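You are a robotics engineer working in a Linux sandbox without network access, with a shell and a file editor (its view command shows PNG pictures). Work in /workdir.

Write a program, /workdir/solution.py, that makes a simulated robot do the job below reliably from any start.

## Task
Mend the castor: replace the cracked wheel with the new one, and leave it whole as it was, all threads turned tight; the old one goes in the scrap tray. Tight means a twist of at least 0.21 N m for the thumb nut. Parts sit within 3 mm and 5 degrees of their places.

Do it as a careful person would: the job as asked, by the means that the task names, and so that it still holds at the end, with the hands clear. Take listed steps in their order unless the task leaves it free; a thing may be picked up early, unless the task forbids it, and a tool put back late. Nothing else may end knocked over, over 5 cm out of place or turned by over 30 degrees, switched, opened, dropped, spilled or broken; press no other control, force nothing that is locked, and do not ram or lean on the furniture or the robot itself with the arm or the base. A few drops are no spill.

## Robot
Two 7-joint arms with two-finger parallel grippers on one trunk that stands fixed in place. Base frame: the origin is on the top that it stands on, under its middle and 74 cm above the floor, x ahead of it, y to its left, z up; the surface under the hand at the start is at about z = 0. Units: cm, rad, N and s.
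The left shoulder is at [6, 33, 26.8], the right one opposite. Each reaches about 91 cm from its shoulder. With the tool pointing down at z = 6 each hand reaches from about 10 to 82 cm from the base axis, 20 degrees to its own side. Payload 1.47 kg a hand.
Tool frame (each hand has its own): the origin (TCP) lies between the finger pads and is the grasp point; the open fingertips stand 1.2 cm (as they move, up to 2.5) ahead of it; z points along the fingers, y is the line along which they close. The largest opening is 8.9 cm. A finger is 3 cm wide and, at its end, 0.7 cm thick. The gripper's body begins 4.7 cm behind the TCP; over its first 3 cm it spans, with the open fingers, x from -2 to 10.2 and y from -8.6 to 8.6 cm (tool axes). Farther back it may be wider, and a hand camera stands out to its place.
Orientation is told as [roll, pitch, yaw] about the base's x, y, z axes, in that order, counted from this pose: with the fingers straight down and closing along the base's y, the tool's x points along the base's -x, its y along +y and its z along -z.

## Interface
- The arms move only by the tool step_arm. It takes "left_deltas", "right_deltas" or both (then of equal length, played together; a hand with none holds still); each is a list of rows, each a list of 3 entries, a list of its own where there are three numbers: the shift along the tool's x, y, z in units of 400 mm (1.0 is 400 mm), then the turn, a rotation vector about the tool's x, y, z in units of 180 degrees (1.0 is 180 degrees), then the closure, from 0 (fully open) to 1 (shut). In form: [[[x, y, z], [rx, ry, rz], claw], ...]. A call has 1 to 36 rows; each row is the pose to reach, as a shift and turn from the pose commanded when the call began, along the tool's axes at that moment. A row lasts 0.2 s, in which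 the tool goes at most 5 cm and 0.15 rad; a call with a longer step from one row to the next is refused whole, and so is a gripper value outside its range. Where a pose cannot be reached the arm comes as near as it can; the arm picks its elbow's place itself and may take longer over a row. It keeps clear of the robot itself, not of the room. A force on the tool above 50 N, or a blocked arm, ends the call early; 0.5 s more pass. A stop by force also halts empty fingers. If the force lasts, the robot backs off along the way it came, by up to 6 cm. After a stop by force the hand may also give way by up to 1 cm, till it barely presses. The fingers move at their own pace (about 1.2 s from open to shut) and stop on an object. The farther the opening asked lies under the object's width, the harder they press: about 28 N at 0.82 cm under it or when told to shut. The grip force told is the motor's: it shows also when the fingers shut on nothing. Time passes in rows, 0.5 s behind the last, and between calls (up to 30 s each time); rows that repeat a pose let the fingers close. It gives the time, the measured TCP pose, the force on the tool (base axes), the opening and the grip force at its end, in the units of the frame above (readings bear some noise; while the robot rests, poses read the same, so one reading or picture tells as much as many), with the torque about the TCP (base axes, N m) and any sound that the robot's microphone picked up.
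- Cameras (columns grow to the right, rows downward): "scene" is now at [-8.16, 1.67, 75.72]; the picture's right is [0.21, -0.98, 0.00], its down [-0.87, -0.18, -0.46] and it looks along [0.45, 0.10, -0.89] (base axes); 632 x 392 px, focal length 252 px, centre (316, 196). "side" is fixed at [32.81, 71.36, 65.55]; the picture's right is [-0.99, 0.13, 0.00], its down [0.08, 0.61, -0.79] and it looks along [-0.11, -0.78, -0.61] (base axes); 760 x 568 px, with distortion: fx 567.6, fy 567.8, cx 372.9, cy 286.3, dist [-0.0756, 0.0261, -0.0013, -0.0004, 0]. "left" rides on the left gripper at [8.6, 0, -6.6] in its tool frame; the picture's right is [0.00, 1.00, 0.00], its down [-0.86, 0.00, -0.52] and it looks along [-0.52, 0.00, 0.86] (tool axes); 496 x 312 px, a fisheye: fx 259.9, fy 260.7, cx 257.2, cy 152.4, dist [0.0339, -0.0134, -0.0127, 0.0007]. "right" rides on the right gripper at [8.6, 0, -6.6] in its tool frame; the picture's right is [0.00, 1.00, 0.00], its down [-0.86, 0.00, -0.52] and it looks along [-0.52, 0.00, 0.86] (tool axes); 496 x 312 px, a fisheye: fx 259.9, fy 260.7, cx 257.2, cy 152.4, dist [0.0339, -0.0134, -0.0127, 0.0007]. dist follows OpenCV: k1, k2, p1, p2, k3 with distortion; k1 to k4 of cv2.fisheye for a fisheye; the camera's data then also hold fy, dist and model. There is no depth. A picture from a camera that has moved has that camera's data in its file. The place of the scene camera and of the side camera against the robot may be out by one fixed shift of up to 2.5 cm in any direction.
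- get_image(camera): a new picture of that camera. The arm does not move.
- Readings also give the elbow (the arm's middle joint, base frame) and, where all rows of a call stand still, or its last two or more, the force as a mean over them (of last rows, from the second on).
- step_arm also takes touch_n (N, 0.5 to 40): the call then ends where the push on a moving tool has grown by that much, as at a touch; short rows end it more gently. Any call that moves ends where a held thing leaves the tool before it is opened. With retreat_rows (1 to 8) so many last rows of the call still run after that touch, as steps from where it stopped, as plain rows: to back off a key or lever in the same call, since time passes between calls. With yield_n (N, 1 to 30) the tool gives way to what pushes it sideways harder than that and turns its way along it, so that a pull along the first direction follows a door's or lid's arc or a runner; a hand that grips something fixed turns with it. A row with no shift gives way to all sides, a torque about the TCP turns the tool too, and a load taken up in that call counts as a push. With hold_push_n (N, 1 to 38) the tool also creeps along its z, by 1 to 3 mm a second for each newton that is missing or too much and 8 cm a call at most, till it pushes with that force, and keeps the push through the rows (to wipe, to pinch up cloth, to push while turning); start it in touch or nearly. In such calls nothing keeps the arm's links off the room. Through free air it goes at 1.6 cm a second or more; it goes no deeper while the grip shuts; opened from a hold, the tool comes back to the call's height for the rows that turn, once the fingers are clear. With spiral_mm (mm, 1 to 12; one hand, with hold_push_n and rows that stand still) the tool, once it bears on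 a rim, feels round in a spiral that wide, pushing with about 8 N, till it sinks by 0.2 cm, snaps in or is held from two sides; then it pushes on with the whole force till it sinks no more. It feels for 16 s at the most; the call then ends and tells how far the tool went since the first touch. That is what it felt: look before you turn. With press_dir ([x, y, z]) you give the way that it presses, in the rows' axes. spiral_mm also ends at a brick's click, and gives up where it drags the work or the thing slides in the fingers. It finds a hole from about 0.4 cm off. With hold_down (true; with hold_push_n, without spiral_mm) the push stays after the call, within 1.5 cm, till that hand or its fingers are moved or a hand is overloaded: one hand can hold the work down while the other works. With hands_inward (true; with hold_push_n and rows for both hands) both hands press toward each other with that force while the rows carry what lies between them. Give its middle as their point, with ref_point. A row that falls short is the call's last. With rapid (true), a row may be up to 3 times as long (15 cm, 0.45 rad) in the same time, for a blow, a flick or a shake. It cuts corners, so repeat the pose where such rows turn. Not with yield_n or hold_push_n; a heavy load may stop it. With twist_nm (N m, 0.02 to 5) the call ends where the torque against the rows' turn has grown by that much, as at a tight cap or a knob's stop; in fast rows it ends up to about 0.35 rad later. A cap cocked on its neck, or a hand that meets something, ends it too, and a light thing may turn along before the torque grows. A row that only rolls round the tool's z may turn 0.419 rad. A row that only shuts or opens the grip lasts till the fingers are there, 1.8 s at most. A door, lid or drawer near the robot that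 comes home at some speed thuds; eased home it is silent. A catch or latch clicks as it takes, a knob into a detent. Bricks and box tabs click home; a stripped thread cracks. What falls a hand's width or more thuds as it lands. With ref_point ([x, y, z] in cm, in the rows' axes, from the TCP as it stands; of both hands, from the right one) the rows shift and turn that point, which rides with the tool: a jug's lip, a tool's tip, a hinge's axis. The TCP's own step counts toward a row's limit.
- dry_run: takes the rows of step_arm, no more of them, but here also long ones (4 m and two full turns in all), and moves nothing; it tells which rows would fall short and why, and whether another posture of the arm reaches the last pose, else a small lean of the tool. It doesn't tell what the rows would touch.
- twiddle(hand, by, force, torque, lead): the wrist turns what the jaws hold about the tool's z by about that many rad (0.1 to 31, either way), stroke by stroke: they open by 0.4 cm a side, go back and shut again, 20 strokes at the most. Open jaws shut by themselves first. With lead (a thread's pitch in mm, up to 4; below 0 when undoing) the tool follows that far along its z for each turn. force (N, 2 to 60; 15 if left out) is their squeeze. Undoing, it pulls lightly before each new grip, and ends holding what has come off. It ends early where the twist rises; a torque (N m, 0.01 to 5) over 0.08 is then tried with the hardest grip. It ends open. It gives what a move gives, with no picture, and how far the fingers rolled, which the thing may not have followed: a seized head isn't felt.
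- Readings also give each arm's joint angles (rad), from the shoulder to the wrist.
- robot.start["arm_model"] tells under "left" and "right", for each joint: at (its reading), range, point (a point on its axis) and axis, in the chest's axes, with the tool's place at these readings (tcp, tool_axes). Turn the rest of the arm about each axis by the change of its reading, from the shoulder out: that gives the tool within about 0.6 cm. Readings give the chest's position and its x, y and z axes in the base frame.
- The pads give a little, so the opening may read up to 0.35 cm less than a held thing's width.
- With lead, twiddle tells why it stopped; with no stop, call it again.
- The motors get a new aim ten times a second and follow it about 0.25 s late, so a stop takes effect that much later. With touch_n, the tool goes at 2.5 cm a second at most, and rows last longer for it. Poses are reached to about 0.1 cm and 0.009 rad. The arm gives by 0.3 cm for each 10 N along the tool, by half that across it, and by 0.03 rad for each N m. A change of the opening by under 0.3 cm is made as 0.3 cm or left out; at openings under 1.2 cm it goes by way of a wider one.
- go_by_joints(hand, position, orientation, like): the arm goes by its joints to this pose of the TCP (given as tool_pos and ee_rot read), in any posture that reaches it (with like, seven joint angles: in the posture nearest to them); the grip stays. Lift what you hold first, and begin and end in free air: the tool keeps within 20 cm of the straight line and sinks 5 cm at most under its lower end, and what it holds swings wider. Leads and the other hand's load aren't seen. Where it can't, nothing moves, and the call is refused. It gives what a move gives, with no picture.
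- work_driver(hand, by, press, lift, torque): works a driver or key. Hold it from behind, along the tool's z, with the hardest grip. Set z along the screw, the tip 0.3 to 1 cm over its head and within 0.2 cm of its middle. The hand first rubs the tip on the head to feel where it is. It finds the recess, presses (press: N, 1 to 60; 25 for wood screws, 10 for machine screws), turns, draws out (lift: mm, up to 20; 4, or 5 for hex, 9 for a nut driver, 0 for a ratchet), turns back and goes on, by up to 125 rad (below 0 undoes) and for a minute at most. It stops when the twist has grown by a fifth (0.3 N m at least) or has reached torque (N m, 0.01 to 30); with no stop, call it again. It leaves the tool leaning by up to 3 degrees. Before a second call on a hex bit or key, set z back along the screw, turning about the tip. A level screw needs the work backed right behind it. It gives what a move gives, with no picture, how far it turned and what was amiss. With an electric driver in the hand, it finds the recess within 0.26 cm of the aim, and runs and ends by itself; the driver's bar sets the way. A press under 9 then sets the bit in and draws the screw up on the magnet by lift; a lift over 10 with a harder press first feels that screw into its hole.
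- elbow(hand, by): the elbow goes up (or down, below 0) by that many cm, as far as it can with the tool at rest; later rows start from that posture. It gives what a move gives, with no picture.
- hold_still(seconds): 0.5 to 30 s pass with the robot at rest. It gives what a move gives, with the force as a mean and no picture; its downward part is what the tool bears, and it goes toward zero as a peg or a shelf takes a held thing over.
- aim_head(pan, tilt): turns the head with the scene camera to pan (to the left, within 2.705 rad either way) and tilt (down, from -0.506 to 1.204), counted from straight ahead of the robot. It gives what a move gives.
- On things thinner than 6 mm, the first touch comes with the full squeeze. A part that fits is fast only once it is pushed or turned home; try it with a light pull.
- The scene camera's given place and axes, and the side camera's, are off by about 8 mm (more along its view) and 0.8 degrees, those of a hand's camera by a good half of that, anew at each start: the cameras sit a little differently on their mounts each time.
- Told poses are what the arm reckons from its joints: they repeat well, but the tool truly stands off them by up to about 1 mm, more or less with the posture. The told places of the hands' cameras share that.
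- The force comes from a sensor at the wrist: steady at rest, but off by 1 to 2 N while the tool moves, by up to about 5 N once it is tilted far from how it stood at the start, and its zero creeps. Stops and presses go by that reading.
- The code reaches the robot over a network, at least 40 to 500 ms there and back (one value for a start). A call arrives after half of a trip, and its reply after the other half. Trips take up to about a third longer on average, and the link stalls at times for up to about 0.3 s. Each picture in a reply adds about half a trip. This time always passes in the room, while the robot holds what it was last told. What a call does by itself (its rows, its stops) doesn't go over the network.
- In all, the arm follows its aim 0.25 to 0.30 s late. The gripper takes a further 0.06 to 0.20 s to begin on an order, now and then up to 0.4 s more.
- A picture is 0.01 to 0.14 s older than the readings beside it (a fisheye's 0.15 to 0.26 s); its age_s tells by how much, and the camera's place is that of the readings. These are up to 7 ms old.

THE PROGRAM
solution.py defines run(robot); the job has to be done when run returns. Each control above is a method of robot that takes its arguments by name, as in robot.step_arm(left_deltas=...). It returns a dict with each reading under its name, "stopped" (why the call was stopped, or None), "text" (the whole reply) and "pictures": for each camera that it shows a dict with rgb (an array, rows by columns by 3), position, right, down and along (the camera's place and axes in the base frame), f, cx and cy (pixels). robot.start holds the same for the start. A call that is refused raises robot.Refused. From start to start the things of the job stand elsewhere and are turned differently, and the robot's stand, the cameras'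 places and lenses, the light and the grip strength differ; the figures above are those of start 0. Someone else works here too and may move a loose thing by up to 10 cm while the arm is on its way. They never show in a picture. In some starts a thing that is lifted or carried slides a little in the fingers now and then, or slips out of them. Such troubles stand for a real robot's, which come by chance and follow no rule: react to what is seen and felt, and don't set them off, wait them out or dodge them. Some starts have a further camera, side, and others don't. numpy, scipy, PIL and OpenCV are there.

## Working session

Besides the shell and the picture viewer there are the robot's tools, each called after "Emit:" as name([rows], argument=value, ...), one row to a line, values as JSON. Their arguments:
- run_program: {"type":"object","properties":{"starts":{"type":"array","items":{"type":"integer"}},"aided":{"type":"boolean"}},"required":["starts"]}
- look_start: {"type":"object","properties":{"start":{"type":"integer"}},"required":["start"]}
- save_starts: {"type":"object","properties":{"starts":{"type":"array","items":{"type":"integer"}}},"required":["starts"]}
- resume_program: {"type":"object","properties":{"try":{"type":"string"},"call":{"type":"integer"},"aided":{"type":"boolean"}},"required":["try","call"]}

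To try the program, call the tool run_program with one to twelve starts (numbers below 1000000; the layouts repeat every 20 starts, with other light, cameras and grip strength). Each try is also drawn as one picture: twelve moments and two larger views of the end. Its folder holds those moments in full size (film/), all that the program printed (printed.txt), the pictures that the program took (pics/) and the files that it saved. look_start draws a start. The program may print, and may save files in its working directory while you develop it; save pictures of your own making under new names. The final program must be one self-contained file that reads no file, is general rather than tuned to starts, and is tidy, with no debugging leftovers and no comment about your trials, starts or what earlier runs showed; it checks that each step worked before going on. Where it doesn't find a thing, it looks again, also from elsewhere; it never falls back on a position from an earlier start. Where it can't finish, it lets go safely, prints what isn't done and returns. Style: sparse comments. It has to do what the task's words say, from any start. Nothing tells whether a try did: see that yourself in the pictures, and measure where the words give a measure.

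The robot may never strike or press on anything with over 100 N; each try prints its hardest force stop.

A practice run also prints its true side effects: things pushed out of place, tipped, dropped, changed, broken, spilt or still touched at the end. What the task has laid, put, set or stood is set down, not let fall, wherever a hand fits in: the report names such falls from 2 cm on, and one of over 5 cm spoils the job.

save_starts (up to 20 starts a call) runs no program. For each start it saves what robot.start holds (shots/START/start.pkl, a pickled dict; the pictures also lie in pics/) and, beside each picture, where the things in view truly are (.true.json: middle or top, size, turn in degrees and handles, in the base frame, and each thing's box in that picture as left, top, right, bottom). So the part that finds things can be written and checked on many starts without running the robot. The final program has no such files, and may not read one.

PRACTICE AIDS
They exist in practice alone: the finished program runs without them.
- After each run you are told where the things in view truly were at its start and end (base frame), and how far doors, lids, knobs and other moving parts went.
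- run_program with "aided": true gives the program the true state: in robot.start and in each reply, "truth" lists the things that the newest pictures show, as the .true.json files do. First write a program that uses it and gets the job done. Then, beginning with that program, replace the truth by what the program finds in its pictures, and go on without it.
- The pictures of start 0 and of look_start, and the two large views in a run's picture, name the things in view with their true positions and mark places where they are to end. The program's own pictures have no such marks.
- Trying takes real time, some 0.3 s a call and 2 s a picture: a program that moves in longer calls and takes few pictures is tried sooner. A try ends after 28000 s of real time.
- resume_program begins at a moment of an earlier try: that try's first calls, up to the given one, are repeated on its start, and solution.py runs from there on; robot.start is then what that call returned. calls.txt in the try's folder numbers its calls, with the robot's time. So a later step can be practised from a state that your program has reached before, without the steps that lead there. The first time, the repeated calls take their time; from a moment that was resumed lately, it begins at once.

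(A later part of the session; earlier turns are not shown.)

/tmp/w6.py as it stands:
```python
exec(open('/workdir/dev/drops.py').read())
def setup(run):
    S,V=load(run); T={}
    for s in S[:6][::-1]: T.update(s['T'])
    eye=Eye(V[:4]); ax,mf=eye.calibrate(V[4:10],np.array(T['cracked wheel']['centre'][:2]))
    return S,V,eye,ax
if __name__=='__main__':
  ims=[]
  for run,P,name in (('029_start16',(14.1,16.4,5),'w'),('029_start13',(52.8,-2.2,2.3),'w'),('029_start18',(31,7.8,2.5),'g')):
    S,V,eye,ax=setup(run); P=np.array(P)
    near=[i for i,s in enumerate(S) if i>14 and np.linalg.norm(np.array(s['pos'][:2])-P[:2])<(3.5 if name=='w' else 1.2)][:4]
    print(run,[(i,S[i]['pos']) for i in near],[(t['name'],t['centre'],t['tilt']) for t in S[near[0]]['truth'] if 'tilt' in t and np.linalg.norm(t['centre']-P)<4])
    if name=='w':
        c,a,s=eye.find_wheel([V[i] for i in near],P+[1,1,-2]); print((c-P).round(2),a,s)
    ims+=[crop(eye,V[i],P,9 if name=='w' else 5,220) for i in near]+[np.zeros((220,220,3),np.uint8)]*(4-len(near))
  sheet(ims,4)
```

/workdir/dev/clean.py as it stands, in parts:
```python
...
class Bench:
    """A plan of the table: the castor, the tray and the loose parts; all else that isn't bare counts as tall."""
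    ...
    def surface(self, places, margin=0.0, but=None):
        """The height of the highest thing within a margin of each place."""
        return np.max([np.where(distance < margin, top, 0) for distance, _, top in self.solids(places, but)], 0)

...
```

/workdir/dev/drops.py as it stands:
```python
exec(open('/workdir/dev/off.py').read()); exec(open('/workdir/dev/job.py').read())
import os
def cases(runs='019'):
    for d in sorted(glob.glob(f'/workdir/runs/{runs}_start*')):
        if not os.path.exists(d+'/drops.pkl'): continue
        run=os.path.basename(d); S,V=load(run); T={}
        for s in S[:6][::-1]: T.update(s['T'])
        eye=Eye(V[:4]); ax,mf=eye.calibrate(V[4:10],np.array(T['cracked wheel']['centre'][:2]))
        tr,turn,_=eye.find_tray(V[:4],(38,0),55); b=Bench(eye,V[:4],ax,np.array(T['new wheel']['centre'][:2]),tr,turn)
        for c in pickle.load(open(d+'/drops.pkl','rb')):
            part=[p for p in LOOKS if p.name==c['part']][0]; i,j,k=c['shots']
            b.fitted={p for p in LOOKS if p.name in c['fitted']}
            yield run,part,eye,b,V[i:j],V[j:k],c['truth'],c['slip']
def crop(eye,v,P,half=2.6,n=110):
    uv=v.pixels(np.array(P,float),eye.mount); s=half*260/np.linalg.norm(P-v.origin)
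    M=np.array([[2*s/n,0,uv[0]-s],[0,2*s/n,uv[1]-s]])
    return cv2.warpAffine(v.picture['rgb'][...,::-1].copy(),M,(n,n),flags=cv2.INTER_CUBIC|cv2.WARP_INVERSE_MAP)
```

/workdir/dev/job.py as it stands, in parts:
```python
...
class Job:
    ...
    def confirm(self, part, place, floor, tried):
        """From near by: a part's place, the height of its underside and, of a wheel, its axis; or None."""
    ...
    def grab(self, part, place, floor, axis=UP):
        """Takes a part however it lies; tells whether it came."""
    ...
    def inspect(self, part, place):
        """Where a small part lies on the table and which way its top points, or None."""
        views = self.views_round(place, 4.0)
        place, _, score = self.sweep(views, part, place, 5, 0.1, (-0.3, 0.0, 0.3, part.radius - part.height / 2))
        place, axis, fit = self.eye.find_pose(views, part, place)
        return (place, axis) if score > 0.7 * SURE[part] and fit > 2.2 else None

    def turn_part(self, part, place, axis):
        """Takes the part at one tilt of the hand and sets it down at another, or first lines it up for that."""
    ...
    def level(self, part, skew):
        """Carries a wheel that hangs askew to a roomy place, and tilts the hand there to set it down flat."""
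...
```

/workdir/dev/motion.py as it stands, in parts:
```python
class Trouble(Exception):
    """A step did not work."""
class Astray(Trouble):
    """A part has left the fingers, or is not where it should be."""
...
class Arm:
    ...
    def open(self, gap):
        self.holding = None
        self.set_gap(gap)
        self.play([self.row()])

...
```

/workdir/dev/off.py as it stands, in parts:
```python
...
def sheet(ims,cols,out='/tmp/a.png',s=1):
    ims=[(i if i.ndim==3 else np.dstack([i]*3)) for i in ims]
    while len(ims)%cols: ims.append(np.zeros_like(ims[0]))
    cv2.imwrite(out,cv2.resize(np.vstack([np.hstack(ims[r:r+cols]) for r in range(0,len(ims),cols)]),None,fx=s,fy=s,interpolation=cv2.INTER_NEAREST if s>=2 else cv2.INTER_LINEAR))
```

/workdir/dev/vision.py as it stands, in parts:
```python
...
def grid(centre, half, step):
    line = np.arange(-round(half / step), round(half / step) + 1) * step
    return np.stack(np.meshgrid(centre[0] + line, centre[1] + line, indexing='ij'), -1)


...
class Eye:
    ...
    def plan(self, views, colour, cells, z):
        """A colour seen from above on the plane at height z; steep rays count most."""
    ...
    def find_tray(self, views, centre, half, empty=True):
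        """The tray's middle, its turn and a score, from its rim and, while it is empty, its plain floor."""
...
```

```bash
cd /workdir/runs; cat > /tmp/c.sh <<'E'
#!/bin/sh
sed -e 's/ r=\[[^]]*\]//' -e 's/; the commanded pose[^T]*/ /' -e 's/ Mz=[^ ]*//' -e 's/stopped in row [0-9]* (left hand)//' -e 's/the force on the tool changed by as much as was asked/TOUCH/' | cut -c1-${1:-190}
E
cat > /tmp/story.sh <<'E'
#!/bin/sh
grep -n -o "^! injected.*\|heard: thud.*\|left the tool.*\|^#* level.*\|^#* turn_part.*\|^=* confirm.*\|^=* grab.*\|^=* inspect.*\|^!!!!* .*Trouble.*\|^!!!!* .*Astray('the.*\|passed its limit.*\|^=* find_tray -> (.*" /workdir/runs/$1/log.txt | sed -e 's/; the commanded pose[^T]*/ /' -e 's/[=#]\+ //' | cut -c1-${2:-120}
E
chmod +x /tmp/c.sh /tmp/story.sh; echo --9; /tmp/story.sh 031_start9 | head -24; echo --17; /tmp/story.sh 031_start17 | head -50; echo --7; /tmp/story.sh 031_start7 | head; tail -14 031_start7/log.txt | head -7 | /tmp/c.sh 330
```

```text
--9
166:left the tool T:thumb nut[19.2, -6.9, 0.8]t0y-35.0
167:!!! set_down Astray('the nut left the fingers')
205:confirm -> ([19.3  -6.82],0.00,[0. 0. 1.])
238:grab -> False
274:confirm -> ([ 9.67 -7.24],0.00,[0. 0. 1.])
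294:inspect -> ([ 9.58 -7.18],[0. 0. 1.])
304:!!!! pick Astray('the nut is not as it was left')
305:!!! take Astray('the nut is not as it was left')
343:confirm -> ([ 9.68 -7.25],0.00,[0. 0. 1.])
363:inspect -> ([ 9.57 -7.18],[0. 0. 1.])
374:!!!! pick Astray('the nut is not as it was left')
375:!!! take Astray('the nut is not as it was left')
413:confirm -> ([ 9.71 -7.24],0.00,[0. 0. 1.])
433:inspect -> ([ 9.57 -7.19],[0. 0. 1.])
444:!!!! pick Astray('the nut is not as it was left')
445:!!! take Astray('the nut is not as it was left')
483:confirm -> ([ 9.7  -7.25],0.00,[0. 0. 1.])
503:inspect -> ([ 9.57 -7.19],[0. 0. 1.])
514:!!!! pick Astray('the nut is not as it was left')
515:!!! take Astray('the nut is not as it was left')
553:confirm -> ([ 9.69 -7.25],0.00,[0. 0. 1.])
573:inspect -> ([ 9.57 -7.18],[0. 0. 1.])
584:!!!! pick Astray('the nut is not as it was left')
585:!!! take Astray('the nut is not as it was left')
--17
204:! injected guard [ 3.5  4.5 11. ]
243:confirm -> ([44.3   4.62],0.00,[0. 0. 1.])
263:inspect -> ([44.28  4.73],[0. 0. 1.])
291:find_tray -> (view)
308:! injected cracked wheel [-8.6 -0.1  6.8]
345:confirm -> ([25.7  -0.46],2.50,[-0.56 -0.1   0.82])
357:grab -> True
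358:level cracked wheel 0.60
363:left the tool 
364:!!!!!! level Astray('the cracked wheel left the fingers')
365:!!!!! recover_wheel Astray('the cracked wheel left the fingers')
366:!!!! retrieve Astray('the cracked wheel left the fingers')
367:!!! take Astray('the cracked wheel left the fingers')
403:confirm -> ([25.14 -0.7 ],2.28,[-0.51 -0.09  0.86])
415:grab -> True
416:level cracked wheel 0.55
473:confirm -> ([51.89 43.96],0.26,[-0.01  0.01  1.  ])
500:find_tray -> (view)
529:! injected new wheel [-1.8 -8.  11.2]
566:confirm -> ([31.87 -7.27],2.49,[-0.08 -0.53  0.84])
578:grab -> True
579:level new wheel 0.57
592:left the tool 
593:!!!!!!!! set_down Astray('the new wheel left the fingers')
594:!!!!!!! level Astray('the new wheel left the fingers')
595:!!!!!! recover_wheel Astray('the new wheel left the fingers')
596:!!!!! retrieve Astray('the new wheel left the fingers')
597:!!!! take Astray('the new wheel left the fingers')
631:confirm -> ([ 27.98 -25.16],0.25,[-0.02  0.    1.  ])
836:left the tool T:axle cap[45.0, 1.4, 0.9]t0y-126.0
837:!!!!! slide_on Astray('the cap left the fingers')
875:confirm -> ([44.9   1.56],0.00,[0. 0. 1.])
895:inspect -> ([45.01  1.42],[-0. -0. -1.])
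911:grab -> False
947:confirm -> ([45.16  1.29],0.00,[0. 0. 1.])
967:inspect -> ([45.3   1.19],[-0. -0. -1.])
983:grab -> False
1019:confirm -> ([45.18  1.29],0.00,[0. 0. 1.])
1039:inspect -> ([45.23  1.16],[-0. -0. -1.])
1055:grab -> False
1113:confirm -> ([39.39 23.13],2.80,[0. 0. 1.])
1129:grab -> True
1150:passed its limit at 70 N (the readings are from after the stop) T:cracked wheel[51.2, 20.7, 2.2]t0y-145.0 T:scrap t
1151:!!!!!!!!!! views_round Trouble('stopped in row 7 (left hand): the force on the tool passed its limit at 70 N (the r
1152:!!!!!!!!! inspect Trouble('stopped in row 7 (left hand): the force on the tool passed its limit at 70 N (the readin
1153:!!!!!!!! stand_up Trouble('stopped in row 7 (left hand): the force on the tool passed its limit at 70 N (the readin
1154:!!!!!!! recover_small Trouble('stopped in row 7 (left hand): the force on the tool passed its limit at 70 N (the re
1155:!!!!!! retrieve Trouble('stopped in row 7 (left hand): the force on the tool passed its limit at 70 N (the readings
1156:!!!!! take Trouble('stopped in row 7 (left hand): the force on the tool passed its limit at 70 N (the readings are 
1157:!!!! carry Trouble('stopped in row 7 (left hand): the force on the tool passed its limit at 70 N (the readings are 
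--7
207:! injected guard [-7.4 13.9  8.5]
246:confirm -> ([19.21 18.45],0.00,[0. 0. 1.])
266:inspect -> ([19.1  18.45],[0. 0. 1.])
294:find_tray -> (view)
311:! injected cracked wheel [-8.1 16.7  8.7]
351:confirm -> ([18.91 22.1 ],0.74,[-0.16  0.09  0.98])
366:grab -> False
403:confirm -> ([13.04 18.6 ],0.17,[ 0.01 -0.    1.  ])
434:!!! set_down Trouble('a pose is out of reach')
  [276] dry left hand would fall short: row 4 (row 4: the arm would meet the robot's body; short by 1.2 cm and 0.035 rad; another posture of the arm rea
  [277] dry left hand would fall short: row 6 (row 6: the arm would meet the robot's body; short by 1.6 cm and 0.122 rad; another posture of the arm rea
  [278] dry left hand would fall short: row 5 (row 5: the arm would meet the robot's body; short by 2.2 cm and 0.14 rad; another posture of the arm reac
  [279] dry left hand would fall short: row 7 (row 7: the arm would meet the robot's body; short by 1.0 cm and 0.0 rad; another posture of the arm reach
  [280] dry left hand would fall short: row 5 (row 5: the arm would meet the robot's body; short by 0.6 cm and 0.052 rad; another posture of the arm rea
  [281] dry every row is in reach
  [282] dry every row is in reach
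```

```bash
cd /workdir/runs; echo --9; sed -n '205,238p;295,304p' 031_start9/log.txt | grep -v "dry\|pic " | /tmp/c.sh 200; echo --17; sed -n '895,911p;969,983p' 031_start17/log.txt | /tmp/c.sh 210; echo; sed -n '1090,1140p' 031_start17/log.txt | grep -v "dry\|pic \|n=[0-9]* p=.*gap=8.8" | /tmp/c.sh 200; echo --7; sed -n '351,366p;420,434p' 031_start7/log.txt | /tmp/c.sh 260
```

```text
--9
====== confirm -> ([19.3  -6.82],0.00,[0. 0. 1.])
===== locate -> ([19.3  -6.82],0.00,[0. 0. 1.])
##### recover_small nut [19.3  -6.82] 0.00
###### inspect nut [19.3  -6.82]
####### views_round [19.3  -6.82] 4.00
  [139] t=260 n=4 p=[19.18, -6.77, 5.59] F=[-0.1, 0.8, 0.4] gap=8.89 j7=2.4 j3=0.164 j5=-0.042 ez=55.0   T:thumb nut[9.8, -7.3, 0.8]t0y-21.0
  [142] t=264 n=14 p=[19.33, -6.86, 5.53] F=[-0.2, 0.5, 0.5] gap=8.89 j7=0.853 j3=0.332 j5=-0.091 ez=54.9  
  [145] t=269 n=14 p=[19.29, -6.81, 5.67] F=[-0.2, 0.8, 0.3] gap=8.89 j7=-0.688 j3=0.513 j5=-0.143 ez=54.99  
  [148] t=273 n=14 p=[19.26, -6.8, 3.94] F=[0.2, 0.6, 0.6] gap=8.89 j7=-2.152 j3=0.661 j5=-0.29 ez=54.2  
======= views_round -> (view,view,view,view)
####### sweep (view,view,view,view) nut [19.3  -6.82] 5 0.10 (-0.30,0.00,0.30,0.70)
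======= sweep -> ([14.3  -7.87],0.70,0.00)
###### tilting_place nut [19.3  -6.82] -0.36
====== tilting_place -> [52. 14.]
###### grab nut [19.3  -6.82] 0.00
####### grips nut [19.3  -6.82] 0.00 [0. 0. 1.]
======= grips -> ([19.3  -6.82  2.8   0.91  0.  ])
  [152] t=279 n=13 p=[19.32, -6.83, 6.85] F=[-0.5, 0.5, 0.2] gap=4.99 j7=-0.892 j3=0.538 j5=-0.119 ez=55.19  
  [153] t=280 n=1 p=[19.32, -6.83, 6.85] F=[-0.6, 0.7, 0.2] gap=4.99 j7=-0.892 j3=0.538 j5=-0.119 ez=55.19 {'touch_n': 7} 
  [154] t=283 n=14 p=[19.29, -6.77, 2.75] F=[-0.3, 0.8, 0.2] gap=4.99 j7=-0.796 j3=0.485 j5=-0.25 ez=53.99 {'touch_n': 4} 
  [155] t=285 n=1 p=[19.28, -6.75, 2.74] F=[-0.2, 0.3, 0.4] gap=0.0 j7=-0.801 j3=0.487 j5=-0.251 ez=53.99  
  [156] t=287 n=1 p=[19.28, -6.76, 2.73] F=[-0.4, 0.3, 0.5] gap=4.99 j7=-0.801 j3=0.485 j5=-0.251 ez=53.99  
  [157] t=289 n=3 p=[19.23, -6.88, 6.79] F=[-0.5, 0.3, 0.1] gap=4.99 j7=-0.892 j3=0.548 j5=-0.124 ez=55.2  
====== grab -> False
===== recover_small -> True
#### pick nut
##### grips nut [ 9.58 -7.18]
===== grips -> ([ 9.98 -7.52  3.22  2.45 -0.55])
  [195] t=346 n=18 p=[10.03, -7.54, 29.46] F=[-0.7, 1.8, 0.3] gap=4.99 j7=0.593 j3=0.141 j5=0.281 ez=55.19  
##### sweep (view) nut [ 9.58 -7.18] 3 0.08 (0.00)
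===== sweep -> ([ 9.58 -7.18],0.00,0.00)
!!!! pick Astray('the nut is not as it was left')
--17
======== inspect -> ([45.01  1.42],[-0. -0. -1.])
######## tilting_place cap [45.01  1.42] -0.36
  [569] dry every row is in reach
======== tilting_place -> [52. 20.]
######## grab cap [45.01  1.42] 0.00
######### grips cap [45.01  1.42] 0.00 [0. 0. 1.]
  [570] dry every row is in reach
========= grips -> ([44.78  1.83  3.21  2.07  0.5 ])
  [571] t=1070 n=22 p=[44.63, 1.85, 30.48] F=[0.0, -0.2, -0.6] gap=4.41 j7=-0.417 j3=2.251 j5=0.014 ez=56.2  
  [572] t=1072 n=5 p=[43.93, 3.63, 30.1] F=[0.1, 0.0, -0.2] gap=4.41 j7=-0.291 j3=2.327 j5=-0.209 ez=54.61  
  [573] t=1082 n=24 p=[43.82, 3.54, 6.71] F=[0.5, 0.0, -0.5] gap=4.41 j7=-0.663 j3=0.956 j5=0.098 ez=53.59 {'touch_n': 7} 
  [574] t=1086 n=14 p=[44.65, 2.15, 3.97] F=[1.3, 0.4, 0.3] gap=4.37 j7=-0.665 j3=0.728 j5=0.093 ez=52.01 {'touch_n': 4} : TOUCH T:new wheel[32.8, 0.1, 7.2]t0y164.0
  [575] t=1087 n=3 p=[44.53, 2.17, 4.08] F=[0.3, -0.1, -0.3] gap=4.41 j7=-0.661 j3=0.73 j5=0.093 ez=52.11  
  [576] t=1089 n=1 p=[44.52, 2.23, 4.15] F=[0.4, 0.1, 1.1] gap=0.0 j7=-0.661 j3=0.733 j5=0.093 ez=52.11   T:axle cap[45.2, 1.2, 0.9]t0y-126.0
  [577] t=1091 n=1 p=[44.5, 2.21, 4.14] F=[0.3, 0.0, -0.5] gap=4.41 j7=-0.661 j3=0.733 j5=0.093 ez=52.11  
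  [578] t=1092 n=2 p=[43.82, 3.52, 6.7] F=[0.4, 0.0, -0.6] gap=4.41 j7=-0.656 j3=0.946 j5=0.087 ez=53.6  
======== grab -> False
  [615] dry every row is in reach
======== tilting_place -> [52. 20.]
######## grab cap [45.3   1.19] 0.00
######### grips cap [45.3   1.19] 0.00 [0. 0. 1.]
  [616] dry every row is in reach
========= grips -> ([44.9   0.85  3.21  0.69 -0.55])
  [617] t=1156 n=22 p=[45.11, 1.26, 30.28] F=[0.1, -0.1, -0.4] gap=4.37 j7=-0.623 j3=2.281 j5=0.094 ez=55.49  
  [618] t=1160 n=15 p=[43.29, -0.53, 30.09] F=[-0.1, -0.6, -0.5] gap=4.37 j7=-1.367 j3=2.429 j5=-0.496 ez=55.5  
  [619] t=1170 n=24 p=[43.33, -0.39, 6.63] F=[0.2, -0.3, -0.4] gap=4.37 j7=-1.182 j3=2.501 j5=-0.435 ez=51.09 {'touch_n': 7} 
  [620] t=1174 n=14 p=[44.46, 0.37, 4.31] F=[-0.2, -1.0, -0.2] gap=4.37 j7=-1.197 j3=2.503 j5=-0.405 ez=49.9 {'touch_n': 4} : TOUCH 
  [621] t=1175 n=3 p=[44.49, 0.48, 4.45] F=[-0.1, -0.4, -0.9] gap=4.37 j7=-1.199 j3=2.501 j5=-0.407 ez=50.0  
  [622] t=1177 n=1 p=[44.49, 0.48, 4.45] F=[0.2, -0.4, -0.7] gap=0.0 j7=-1.199 j3=2.501 j5=-0.407 ez=50.0  
  [623] t=1179 n=1 p=[44.49, 0.47, 4.45] F=[0.1, -0.5, -0.8] gap=4.41 j7=-1.199 j3=2.501 j5=-0.407 ez=50.0  
  [624] t=1180 n=2 p=[43.22, -0.55, 6.67] F=[-0.2, -0.7, -0.7] gap=4.41 j7=-1.192 j3=2.485 j5=-0.408 ez=51.0  
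======== grab -> False

========= sweep -> ([30.01  4.42],2.40,0.50)
######## sweep (view,view,view,view) cap [38.86 -4.98] 32 0.25 (0.00,2.20,7.50,10.10,12.05) ([45.18  1.29],[28.71  4.53]) None
======== sweep -> ([39.6  23.92],2.20,0.60)
######## confirm cap [39.6  23.92] 2.20 ([45.18  1.29],[28.71  4.53])
######### views_round [39.6  23.92] 13.20
========= views_round -> (view,view,view,view)
######### sweep (view,view,view,view) cap [39.6  23.92] 2.50 0.12 [-0.2  0.1  0.4  0.7  1.   1.3  1.6  1.9  2.2  2.5  2.8  3.1  3.4  3.7  4.   4.3  4.6] ([45.18  1.29],[28.71  4.53])
========= sweep -> ([39.39 23.13],2.80,0.62)
======== confirm -> ([39.39 23.13],2.80,[0. 0. 1.])
======= locate -> ([39.39 23.13],2.80,[0. 0. 1.])
####### recover_small cap [39.39 23.13] 2.80
######## tilting_place cap [39.39 23.13] -0.36
======== tilting_place -> [49. 29.]
######## grab cap [39.39 23.13] 2.80
######### grips cap [39.39 23.13] 2.80 [0. 0. 1.]
========= grips -> ([39.39 23.13  5.6   1.09  0.  ])
  [712] t=1344 n=22 p=[39.44, 23.35, 10.62] F=[-0.2, -0.4, -0.2] gap=4.37 j7=-0.51 j3=-0.229 j5=-0.079 ez=56.5  
  [713] t=1347 n=11 p=[39.38, 23.17, 9.66] F=[0.1, -0.2, -0.2] gap=4.37 j7=-1.689 j3=-0.351 j5=-0.105 ez=56.51  
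  [714] t=1348 n=1 p=[39.41, 23.06, 9.55] F=[0.1, -0.2, -0.6] gap=4.37 j7=-1.688 j3=-0.351 j5=-0.101 ez=56.5 {'touch_n': 7} 
  [715] t=1352 n=14 p=[39.44, 23.15, 5.66] F=[0.1, -0.3, -0.4] gap=4.37 j7=-1.74 j3=-0.363 j5=-0.038 ez=56.39 {'touch_n': 4} 
  [716] t=1354 n=1 p=[39.44, 23.14, 5.68] F=[0.8, -0.4, 0.4] gap=1.79 j7=-1.74 j3=-0.363 j5=-0.04 ez=56.39   T:cracked wheel[31.6, 29.2, 2.2]t0y108.0 T:scrap tray[31.5, 29.2, 2.0]t0y-83.0
  [717] t=1356 n=7 p=[39.43, 23.16, 8.11] F=[-0.1, -0.3, -3.5] gap=1.79 j7=-1.707 j3=-0.353 j5=-0.082 ez=56.49 {'touch_n': 10}  T:cracked wheel[31.5, 29.2, 4.7]t0y108.0 T:scrap tray[31.5, 29.2, 4.5]t0
======== grab -> True
######## set_down cap [49. 29.]
  [720] t=1360 n=10 p=[49.91, 28.7, 5.61] F=[3.1, -2.8, 17.1] gap=1.79 j7=-2.072 j3=-0.401 j5=0.157 ez=54.38   T:cracked wheel[42.1, 34.8, 2.2]t0y108.0 T:scrap tray[42.1, 34.8, 2.0]t0y-83.0
  [721] t=1361 n=26 p=[49.93, 28.7, 5.61] F=[-0.4, -0.2, -3.6] gap=1.79 j7=-2.066 j3=-0.4 j5=0.15 ez=54.4 {'touch_n': 2.5} : TOUCH T:cracked wheel[42.1, 34.9, 2.2]t0y108.0
  [722] t=1363 n=1 p=[49.9, 28.68, 5.56] F=[0.3, -0.3, -0.5] gap=4.45 j7=-2.061 j3=-0.4 j5=0.148 ez=54.39   T:cracked wheel[42.1, 34.8, 2.2]t0y108.0 T:scrap tray[42.2, 34.8, 2.0]t0y-84.0
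  [723] t=1364 n=3 p=[49.97, 28.7, 9.66] F=[0.6, -0.6, -0.5] gap=4.45 j7=-2.0 j3=-0.419 j5=0.063 ez=55.3  
######## stand_up cap [49. 29.]
######### inspect cap [49. 29.]
########## views_round [49. 29.] 4.00
--7
====== confirm -> ([18.91 22.1 ],0.74,[-0.16  0.09  0.98])
===== locate -> ([18.91 22.1 ],0.74,[-0.16  0.09  0.98])
##### recover_wheel cracked wheel [18.91 22.1 ] 0.74 [-0.16  0.09  0.98]
###### grab cracked wheel [18.91 22.1 ] 0.74 [-0.16  0.09  0.98]
####### grips cracked wheel [18.91 22.1 ] 0.74 [-0.16  0.09  0.98]
  [229] dry left hand would fall short: row 36 (row 36: the arm would meet the robot's body; short by 5.6 cm and 0.0 rad; another posture of the arm rea
  [230] dry every row is in reach
======= grips -> ([18.86 22.19  6.02  2.05 -0.3 ])
  [231] t=407 n=22 p=[18.94, 22.22, 24.83] F=[-0.3, 0.5, 0.5] gap=5.54 j7=0.093 j3=-2.595 j5=0.578 ez=32.29  
  [232] t=410 n=15 p=[19.4, 21.12, 14.82] F=[-0.5, 0.2, 0.4] gap=5.54 j7=-1.248 j3=-2.089 j5=0.784 ez=30.81  
  [233] t=413 n=5 p=[19.41, 21.14, 9.9] F=[-0.7, 0.4, 0.2] gap=5.54 j7=-1.218 j3=-1.909 j5=0.955 ez=29.88 {'touch_n': 7}  T:cracked wheel[13.6, 18.8, 1.8]t0y-75.0
  [234] t=417 n=14 p=[18.88, 22.16, 6.0] F=[-0.8, 0.7, -0.1] gap=5.54 j7=-1.21 j3=-1.751 j5=1.101 ez=29.1 {'touch_n': 4}  T:cracked wheel[13.1, 18.6, 1.8]t0y-75.0
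  [235] t=418 n=1 p=[18.88, 22.15, 6.0] F=[-0.9, 0.5, 0.0] gap=0.0 j7=-1.21 j3=-1.751 j5=1.101 ez=29.1  
  [236] t=420 n=1 p=[18.88, 22.16, 5.99] F=[-0.9, 0.6, 0.1] gap=5.65 j7=-1.21 j3=-1.749 j5=1.103 ez=29.1  
  [237] t=421 n=3 p=[19.43, 21.16, 9.85] F=[-1.1, 0.9, 0.3] gap=5.65 j7=-1.218 j3=-1.906 j5=0.955 ez=29.99  
====== grab -> False
  [272] t=486 n=1 p=[13.01, 18.07, 5.3] F=[0.7, 0.5, 1.2] gap=3.31 j7=-1.367 j3=-1.607 j5=1.124 ez=16.5   T:cracked wheel[13.0, 18.6, 1.8]t0y-75.0
===== grasp -> True
### set_down cracked wheel [28.4 34.8] 0.40
  [273] dry left hand would fall short: row 4 (row 4: the arm would meet the robot's body; short by 1.8 cm and 0.07 rad; another posture of the arm reac
  [274] dry left hand would fall short: row 5 (row 5: the arm would meet the robot's body; short by 1.3 cm and 0.087 rad; another posture of the arm rea
  [275] dry left hand would fall short: row 5 (row 5: the arm would meet the robot's body; short by 0.6 cm and 0.035 rad; another posture of the arm rea
  [276] dry left hand would fall short: row 4 (row 4: the arm would meet the robot's body; short by 1.2 cm and 0.035 rad; another posture of the arm rea
  [277] dry left hand would fall short: row 6 (row 6: the arm would meet the robot's body; short by 1.6 cm and 0.122 rad; another posture of the arm rea
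  [278] dry left hand would fall short: row 5 (row 5: the arm would meet the robot's body; short by 2.2 cm and 0.14 rad; another posture of the arm reac
  [279] dry left hand would fall short: row 7 (row 7: the arm would meet the robot's body; short by 1.0 cm and 0.0 rad; another posture of the arm reach
  [280] dry left hand would fall short: row 5 (row 5: the arm would meet the robot's body; short by 0.6 cm and 0.052 rad; another posture of the arm rea
  [281] dry every row is in reach
  [282] dry every row is in reach
  [283] t=491 n=23 p=[16.17, 21.63, 9.36] F=[-0.5, 0.2, -1.4] gap=3.31 j7=-1.148 j3=-1.775 j5=0.918 ez=25.39  left hand out of reach, approached as far as the arm can: row 6 (row 6: the arm would meet the robot's body; short by 1.5 cm and 0.105 rad) T:cracked 
!!! set_down Trouble('a pose is out of reach')
```

```bash
cd /workdir/dev; cat > /tmp/v.py <<'E'
__name__='x'; exec(open('/tmp/w6.py').read())
ims=[]
for run,call0,P in (('031_start17',530,(45,1.4)),('031_start9',150,(9.6,-7.2))):
    S,V,eye,ax=setup(run); T={}
    for s in S[:6][::-1]: T.update(s['T'])
    tr,turn,_=eye.find_tray(V[:4],(38,0),55); b=Bench(eye,V[:4],ax,np.array(T['new wheel']['centre'][:2]),tr,turn)
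    idx=[i for i,s in enumerate(S) if s['call']>call0][:12]; print([(i,S[i]['pos']) for i in idx], T['leaflet'])
    cells=grid((35,0),36,0.2)
    def top(views):
        im=np.dstack([eye.plan(views,f,cells,0)[0] for f in (lambda t:np.exp(t[...,2]+t[...,1]),lambda t:np.exp(t[...,2]),lambda t:np.exp(t[...,2]+t[...,0]))])
        im=np.clip(im*140,0,255).astype(np.uint8); m=(b.surface(cells)>20).astype(np.uint8)
        im[cv2.morphologyEx(m,cv2.MORPH_GRADIENT,np.ones((2,2)))>0]=(0,0,255)
        f=(eye.plan(views,bare,cells,0)[0]>0.6)&(eye.plan(views,seam,cells,0)[0]<0.5); im[cv2.morphologyEx(f.astype(np.uint8),cv2.MORPH_GRADIENT,np.ones((2,2)))>0]=(0,255,0)
        cv2.circle(im,tuple(int(v) for v in ((np.array(P)-cells[0,0])/0.2)[::-1]),7,(255,0,0),1)
        return im[::-1,::-1].copy()
    ims+=[top(V[:4]),top([V[i] for i in idx[:4]]),top([V[i] for i in idx[4:8]])]
sheet(ims,3)
E
python3 /tmp/v.py
```

```text
[(70, [38.91, -4.96, 22.04]), (71, [38.81, -5.0, 24.76]), (72, [38.84, -5.01, 24.84]), (73, [38.89, -4.98, 24.76]), (74, [44.88, 1.51, 30.25]), (75, [44.96, 1.5, 30.2]), (76, [44.94, 1.54, 30.22]), (77, [44.93, 1.45, 30.27]), (78, [44.91, 1.56, 30.28]), (79, [44.88, 1.56, 30.17]), (80, [44.93, 1.6, 30.26]), (81, [44.89, 1.52, 30.22])] {'name': 'leaflet', 'centre': [58.0, -17.0, 13.3], 'size': [42.0, 19.3, 26.5], 'yaw': -89.0, 'tilt': 0, 'foot_top_z': [0.0, 26.5]}
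[(22, [18.96, -15.86, 22.06]), (23, [19.06, -15.83, 21.95]), (24, [18.91, -15.87, 22.01]), (25, [18.93, -15.84, 21.96]), (26, [9.8, -7.07, 30.31]), (27, [9.71, -7.16, 30.2]), (28, [9.65, -7.18, 30.2]), (29, [9.73, -7.13, 30.23]), (30, [9.66, -7.2, 30.25]), (31, [9.67, -7.26, 30.28]), (32, [9.66, -7.27, 30.21]), (33, [9.71, -7.26, 30.22])] {'name': 'leaflet', 'centre': [59.3, -23.3, 13.3], 'size': [42.0, 19.3, 26.5], 'yaw': -101.0, 'tilt': 0, 'foot_top_z': [0.0, 26.5]}
```

View /tmp/a.png

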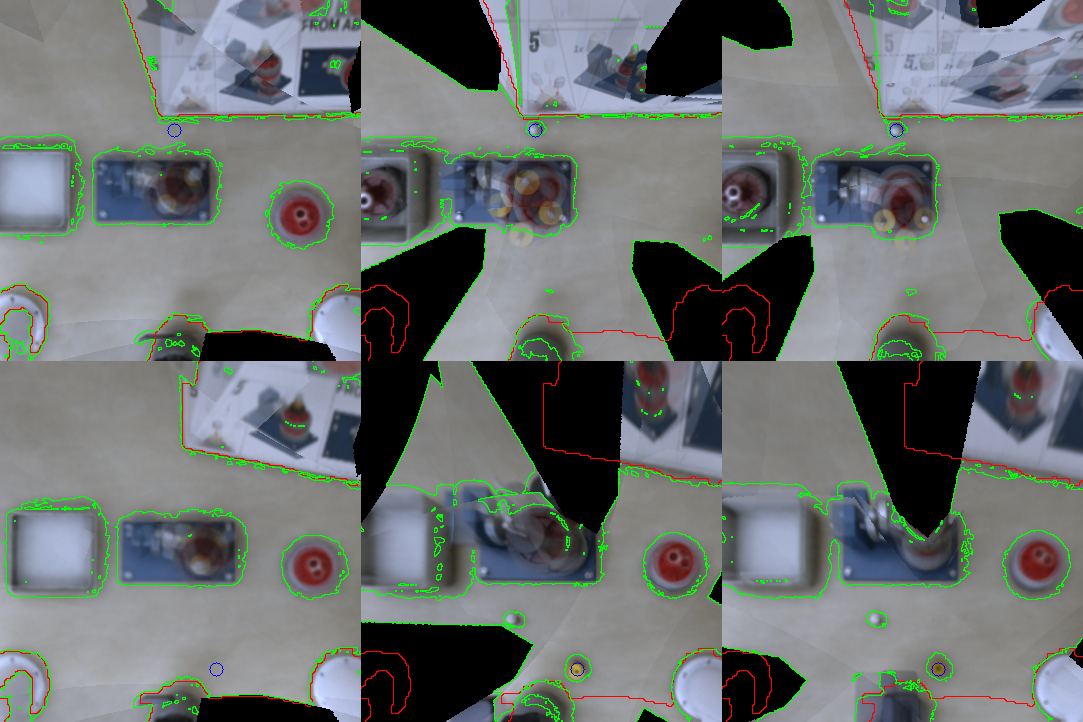

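```bash
cd /workdir && ls dev && cat dev/build.sh && wc -l dev/*.py && cat dev/head.py dev/motion.py
```

```text
base.py
bench.py
benches.py
build.sh
cam.py
clean.py
col1.py
drops.py
ev.sh
ex1.py
ex10.py
ex11.py
ex12.py
ex13.py
ex14.py
ex15.py
ex16.py
ex17.py
ex19.py
ex2.py
ex3.py
ex4.py
ex5.py
ex6.py
ex7.py
ex8.py
ex9.py
head.py
held.py
job.py
log.py
mont.py
motion.py
moved.py
off.py
old1
old2
old3
vision.py
#!/bin/sh
cd /workdir
cat dev/head.py dev/motion.py dev/vision.py dev/bench.py dev/job.py > dev/clean.py
if [ "$1" = final ]; then cp dev/clean.py solution.py; else cat dev/clean.py dev/log.py $1 > solution.py; fi
python3 -m py_compile solution.py && wc -l solution.py
    64 dev/base.py
   124 dev/bench.py
    14 dev/benches.py
    24 dev/cam.py
  1325 dev/clean.py
    47 dev/col1.py
    17 dev/drops.py
    20 dev/ex1.py
    21 dev/ex10.py
    19 dev/ex11.py
    17 dev/ex12.py
     9 dev/ex13.py
    25 dev/ex14.py
    25 dev/ex15.py
    13 dev/ex16.py
    17 dev/ex17.py
    24 dev/ex19.py
    21 dev/ex2.py
    17 dev/ex3.py
    27 dev/ex4.py
    36 dev/ex5.py
    40 dev/ex6.py
    10 dev/ex7.py
    40 dev/ex8.py
    31 dev/ex9.py
    44 dev/head.py
    15 dev/held.py
   612 dev/job.py
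    61 dev/log.py
    11 dev/mont.py
   249 dev/motion.py
    14 dev/moved.py
    16 dev/off.py
   296 dev/vision.py
  3345 total
"""Mends the castor with the left arm and its hand camera. Lengths are in cm."""
from dataclasses import dataclass, replace

import cv2
import numpy as np
from scipy.ndimage import binary_opening, distance_transform_edt, label, map_coordinates, maximum_filter1d
from scipy.optimize import least_squares
from scipy.spatial.transform import Rotation


@dataclass(frozen=True)
class Part:
    name: str
    radius: float
    height: float
    width: float         # between the fingers
    opening: float       # of the fingers on their way to it
    grip: float          # TCP height over its underside
    seat: float          # height of its underside on the axle
    lands: float         # the same where it comes to rest when slid on
    offset: float = 0.0  # of the TCP from its axis


CAP = Part('cap', 0.9, 1.8, 1.8, 4.4, 2.8, 11.9, 12.05)
NUT = Part('nut', 1.5, 1.6, 2.87, 5.0, 2.8, 10.1, 10.85)
GUARD = Part('guard', 2.5, 1.0, 4.98, 7.1, 2.47, 9.1, 9.1)
OLD_WHEEL = Part('cracked wheel', 5.0, 3.6, 3.33, 5.6, 4.85, 5.4, 5.4)
WHEEL = replace(OLD_WHEEL, name='new wheel')
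UPTURNED = replace(OLD_WHEEL, width=8.3, opening=8.87, grip=2.9, offset=4.4)  # held across a chord of its tyre
WHEELS = {OLD_WHEEL, WHEEL}
RIM, RIM_HEIGHT, TYRE_HEIGHT = 3.92, 2.2, 2.4
STUD_TOP, PITCH, BORE = 13.0, 0.125, 0.4
TRAY, TRAY_HEIGHT, TRAY_FLOOR = np.array([(-8.0, -7.5), (8.0, 7.5)]), 4.0, 0.4
PLATE, PLATE_HEIGHT, BOLTS = np.array([(-6.0, -6.0), (16.3, 6.0)]), 0.9, np.array([10.1, 4.95])
FORK, FORK_HEIGHT = np.array([(2.0, -5.2), (15.6, 1.0)]), 7.3
TALL = 27.0
TIGHT = 0.32

UP = np.array([0.0, 0.0, 1.0])
DOWN = np.diag([-1.0, 1.0, -1.0])
SHOULDER = np.array([6.0, 33.0])
HOME, HOME_JOINTS = np.array([34.0, 25.0, 38.0, 2.863, 0.0]), [0.28, -0.6, 0.0, 2.12, 0.0, 1.6, 0.0]
FULL_GAP = 8.87
WRIST_LIMIT = 2.85


class Trouble(Exception):
    """A step did not work."""


class Astray(Trouble):
    """A part has left the fingers, or is not where it should be."""


def wrap(angle):
    return (angle + np.pi) % (2 * np.pi) - np.pi


def unit(vector):
    return vector / (np.linalg.norm(vector) + 1e-12)


def at(place, z, yaw, tilt=0.0):
    """A pose of the TCP."""
    return np.array([place[0], place[1], z, yaw, tilt], float)


def spokes(count):
    angles = np.arange(count) * 2 * np.pi / count
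    return np.stack([np.cos(angles), np.sin(angles)], -1)


def lifted(xy, z):
    return np.concatenate([xy, np.full(xy.shape[:-1] + (1,), float(z))], -1)


def attitude(yaw, tilt=0.0):
    """Tool axes; a positive tilt lifts the camera's side of the hand."""
    ahead = np.r_[heading(yaw), 0]
    return np.stack([np.cos(tilt) * ahead + np.sin(tilt) * UP, np.cross(ahead, UP),
                     np.sin(tilt) * ahead - np.cos(tilt) * UP], -1)


def bearing(pos):
    return np.arctan2(pos[1] - SHOULDER[1], pos[0] - SHOULDER[0])


def heading(yaw):
    """The way from the TCP to the camera's side."""
    return -np.array([np.cos(yaw), np.sin(yaw)])


def easy_yaw(pos):
    """The yaw with the wrist in the middle of its range and the camera on the far side."""
    return wrap(bearing(pos) + np.pi)


def within_reach(pose):
    wrist = pose[:3] - 24 * attitude(*pose[3:])[:, 2]
    return np.linalg.norm(wrist[:2] - SHOULDER) < (68.5 if pose[4] == 0 else 67)


def tip_reach(gap):
    """How far the fingertips stand ahead of the TCP at this opening."""
    return float(np.interp(gap, [0, 1.8, 3.07, 4.41, 5.8, 7.08, 8.87], [2.46, 2.53, 2.49, 2.36, 2.13, 1.85, 1.23]))


def hand_points(pose, gap):
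    """Points on the outside of the fingers, the hand and the wrist; all but the fingers' are set a little low."""
    tip, half = tip_reach(gap), gap / 2
    fingers = [(x, side * (half + y), z) for x in (-1.5, 0, 1.5) for side in (-1, 1)
               for y, z in ((0, tip), (0.7, tip), (1.4, -1.2))]
    body = [(x, y, -4.7) for x in (-2, 2) for y in np.linspace(-1, 1, 7) * min(5.2 + half, 8.6)]
    body += [(x, y, z) for x, z in ((-5.7, -8.3), (-5.7, -14), (5.5, -9), (9, -4.7), (10.8, -7.5)) for y in (-2, 2)]
    rot = attitude(*pose[3:])
    inward = (rot.T @ np.r_[SHOULDER - pose[:2], 0])[:2]
    wrist = np.vstack([4.2 * spokes(6), 8 * (inward / np.linalg.norm(inward) + spokes(10))])
    body = np.vstack([body, lifted(wrist, -19), lifted(wrist, -29)])
    return pose[:3] + np.vstack([fingers @ rot.T, body @ rot.T - 0.5 * UP])


def slant(axis, yaw):
    """How far an axis leans about the fingers' closing line, and how far along it."""
    local = axis @ attitude(yaw)
    return np.arctan2(-local[0], -local[2]), abs(local[1])


def grip_pose(part, place, floor, yaw, tilt=0.0, lean=0.0):
    """The pose that has a part between the fingertips."""
    skew, middle = tilt - lean, np.r_[place, floor + part.height / 2]
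    above = part.grip - part.height / 2 + tip_reach(part.width) * (np.cos(skew) - 1) + 1.5 * abs(np.sin(skew))
    return np.r_[middle + attitude(yaw, lean) @ [part.offset - 0.95 * skew, 0, -above], yaw, tilt]


def dangling(part):
    """The room that a part may need under the fingers when it is held any way round."""
    return replace(part, grip=part.grip + part.offset + part.radius - part.height / 2)


def backed(pose, by):
    """The pose this far back along the fingers."""
    return pose - np.r_[by * attitude(*pose[3:])[:, 2], 0, 0]


def raised(pose, by):
    return pose + [0, 0, by, 0, 0]


def forward(model, joints, chest):
    """TCP place and tool axes of an arm at these joint angles."""
    turn, shift = np.eye(3), np.zeros(3)
    for point, axis, zero, angle in zip(model['point'], model['axis'], model['at'], joints):
        step = Rotation.from_rotvec(np.array(axis) / np.linalg.norm(axis) * (angle - zero)).as_matrix()
        shift = shift + turn @ (point - step @ point)
        turn = turn @ step
    return turn @ model['tcp'] + shift + chest, turn @ np.array(model['tool_axes']).T


class Arm:
    """The left arm, moved in base coordinates."""

    def __init__(self, robot):
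        self.robot, self.last = robot, robot.start
        self.claw, self.holding, self.held_gap, self.idle_force = 0.0, None, 0.0, 0.0

    pos = property(lambda self: np.array(self.last['left_tool_pos'], float))
    rot = property(lambda self: Rotation.from_euler('xyz', self.last['left_ee_rot']).as_matrix() @ DOWN)
    yaw = property(lambda self: float(np.arctan2(-self.rot[0, 1], self.rot[1, 1])))
    tilt = property(lambda self: float(np.arctan2(self.rot[2, 0], -self.rot[2, 2])))
    pose = property(lambda self: np.r_[self.pos, self.yaw, self.tilt])
    gap = property(lambda self: self.last['left_finger_gap'])
    span = property(lambda self: max(self.gap, (1 - self.claw) * FULL_GAP))
    force = property(lambda self: np.array(self.last['left_contact_force'], float))
    twist = property(lambda self: self.last['left_moment'][2])
    wrist = property(lambda self: self.last['left_joint angles'][6])
    askew = property(lambda self: abs(self.tilt) < 0.1 and abs(self.last['left_joint angles'][4]) > 1.1)
    stopped = property(lambda self: bool(self.last['stopped']))

    def heard(self, sound):
        return any(line.startswith('heard') and sound in line for line in self.last['text'].split('\n'))

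    def row(self, shift=(0, 0, 0), turn=(0, 0, 0)):
        return [[float(v) / 40 for v in shift], [float(v) / np.pi for v in turn], float(self.claw)]

    def play(self, rows, **options):
        self.last = self.robot.step_arm(left_deltas=rows, **options)
        if self.holding and (self.gap < 0.6 * self.held_gap or 'left the tool' in (self.last['stopped'] or '')):
            part, self.holding = self.holding, None
            raise Astray(f'the {part.name} left the fingers')

    def unwound(self, pose):
        """The same pose, with the yaw that the wrist gets to without passing its stop."""
        swing = wrap(bearing(pose) - bearing(self.pos))
        wrist = wrap(self.wrist + pose[3] - self.yaw - swing)
        return at(pose, pose[2], self.yaw + wrist - self.wrist + swing, pose[4])

    def steps(self, way, step):
        """Evenly timed poses from here along a way."""
        way = np.vstack([self.pose, way])
        legs = np.diff(way, axis=0)
        time = np.maximum(np.linalg.norm(legs[:, :3], axis=1) / step, np.linalg.norm(legs[:, 3:], axis=1) / 0.135)
        time = np.r_[0, np.cumsum(time + 1e-6)]
        ticks = np.linspace(0, time[-1], int(np.ceil(time[-1])) + 1)[1:]
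        return np.stack([np.interp(ticks, time, column) for column in way.T], -1)

    def rows(self, poses):
        """Rows for poses in turn; their rotation vectors grow on past half a turn."""
        back, rows, turn = self.rot.T, [], np.zeros(3)
        for pose in poses:
            short = Rotation.from_matrix(back @ attitude(*pose[3:])).as_rotvec()
            turn = min(short, short - 2 * np.pi * unit(short), key=lambda vector: np.linalg.norm(vector - turn))
            rows.append(self.row(back @ (pose[:3] - self.pos), turn))
        return rows

    def follow(self, way, step=3.0, rest=0, touch=None):
        """Moves through poses; returns True if it ended at a touch."""
        poses = self.steps(way, step)
        while len(poses):
            count = min(33, int(np.sum(np.abs(poses[:, 3:] - poses[0, 3:]).sum(1) < 2.85)))
            rows, goal, poses = self.rows(poses[:count]), poses[count - 1], poses[count:]
            self.play(rows + rows[-1:] * (0 if len(poses) else rest), **({'touch_n': touch} if touch else {}))
            if self.stopped:
                if touch and 'as was asked' in self.last['stopped']:
                    return True
                raise Trouble(self.last['stopped'])
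            if 'out of reach' in self.last['text'] and np.linalg.norm(goal[:3] - self.pos) > 0.4:
                raise Trouble('a pose is out of reach')
        return False

    def go(self, pose, **options):
        return self.follow([self.unwound(pose)], **options)

    def height(self, z, **options):
        """Moves straight up or down."""
        return self.go(at(self.pos, z, self.yaw, self.tilt), **options)

    def settle(self, pose, within=0.035):
        for _ in range(4):
            if np.linalg.norm((pose[:3] - self.pos) * [1, 1, 0.5]) < within:
                return
            self.go(pose, step=1.0)

    def straighten(self):
        """Goes home by the joints, which brings elbow and wrist back into the upright plane through the shoulder."""
        orientation = Rotation.from_matrix(attitude(*HOME[3:]) @ DOWN).as_euler('xyz').tolist()
        self.last = self.robot.go_by_joints(hand='left', position=HOME[:3].tolist(), orientation=orientation, like=HOME_JOINTS)
        if self.stopped:
            raise Trouble(self.last['stopped'])

    def roll_rows(self, angle, advance=0.0, step=0.41):
        count = int(max(1, np.ceil(abs(angle) / step)))
        return [self.row((0, 0, advance * k / count), (0, 0, angle * k / count)) for k in range(1, count + 1)]

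    def nudge(self, shift=(0, 0, 0), turn=0.0):
        """A small step in base axes from the commanded pose, with the force read at rest."""
        self.play([self.row(self.rot.T @ shift, (0, 0, turn))] * 3)

    def set_gap(self, gap):
        self.claw = float(np.clip(1 - gap / FULL_GAP, 0, 1))

    def open(self, gap):
        self.holding = None
        self.set_gap(gap)
        self.play([self.row()])

    def shut(self, part=None, any_way=False):
        """Shuts the fingers; tells whether they hold the part, by its usual width or any way round."""
        self.claw, self.idle_force = 1.0, self.force[2]
        self.play([self.row()])
        fits = part and (abs(self.gap - part.width) < 0.3 or any_way and part.height / 2 < self.gap < part.width + 0.9)
        self.holding, self.held_gap = part if fits else None, self.gap
        return self.holding is not None

    def reaches(self, way):
        poses = self.steps(way, 4.0)
        poses = poses[np.linspace(0, len(poses) - 1, min(len(poses), 36)).astype(int)]
        return self.robot.dry_run(left_deltas=self.rows(poses))['text'].startswith('every row')

    def view(self):
        return View(self.robot.get_image(camera='left')['pictures']['left'], self.pos, self.rot, self.gap)


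def park_right(robot):
    """Stands the right arm upright over its foot, out of the left arm's way and off the wall."""
    axes = Rotation.from_euler('xyz', robot.start['right_ee_rot']).as_matrix() @ DOWN
    robot.step_arm(right_deltas=[[(axes.T @ UP * k / 10).tolist(), [0.0, 0.0, 0.0], 0.0] for k in (1, 2, 3)])
    joints = [0.15, -0.25, 0.0, 0.55, 0.0, 1.3, -2.9]
    pos, rot = forward(robot.start['arm_model']['right'], joints, np.array(robot.start['chest position']))
    reply = robot.go_by_joints(hand='right', position=pos.tolist(), like=joints,
                               orientation=Rotation.from_matrix(rot @ DOWN).as_euler('xyz').tolist())
    if reply['stopped']:
        raise Trouble(reply['stopped'])
    return reply
```

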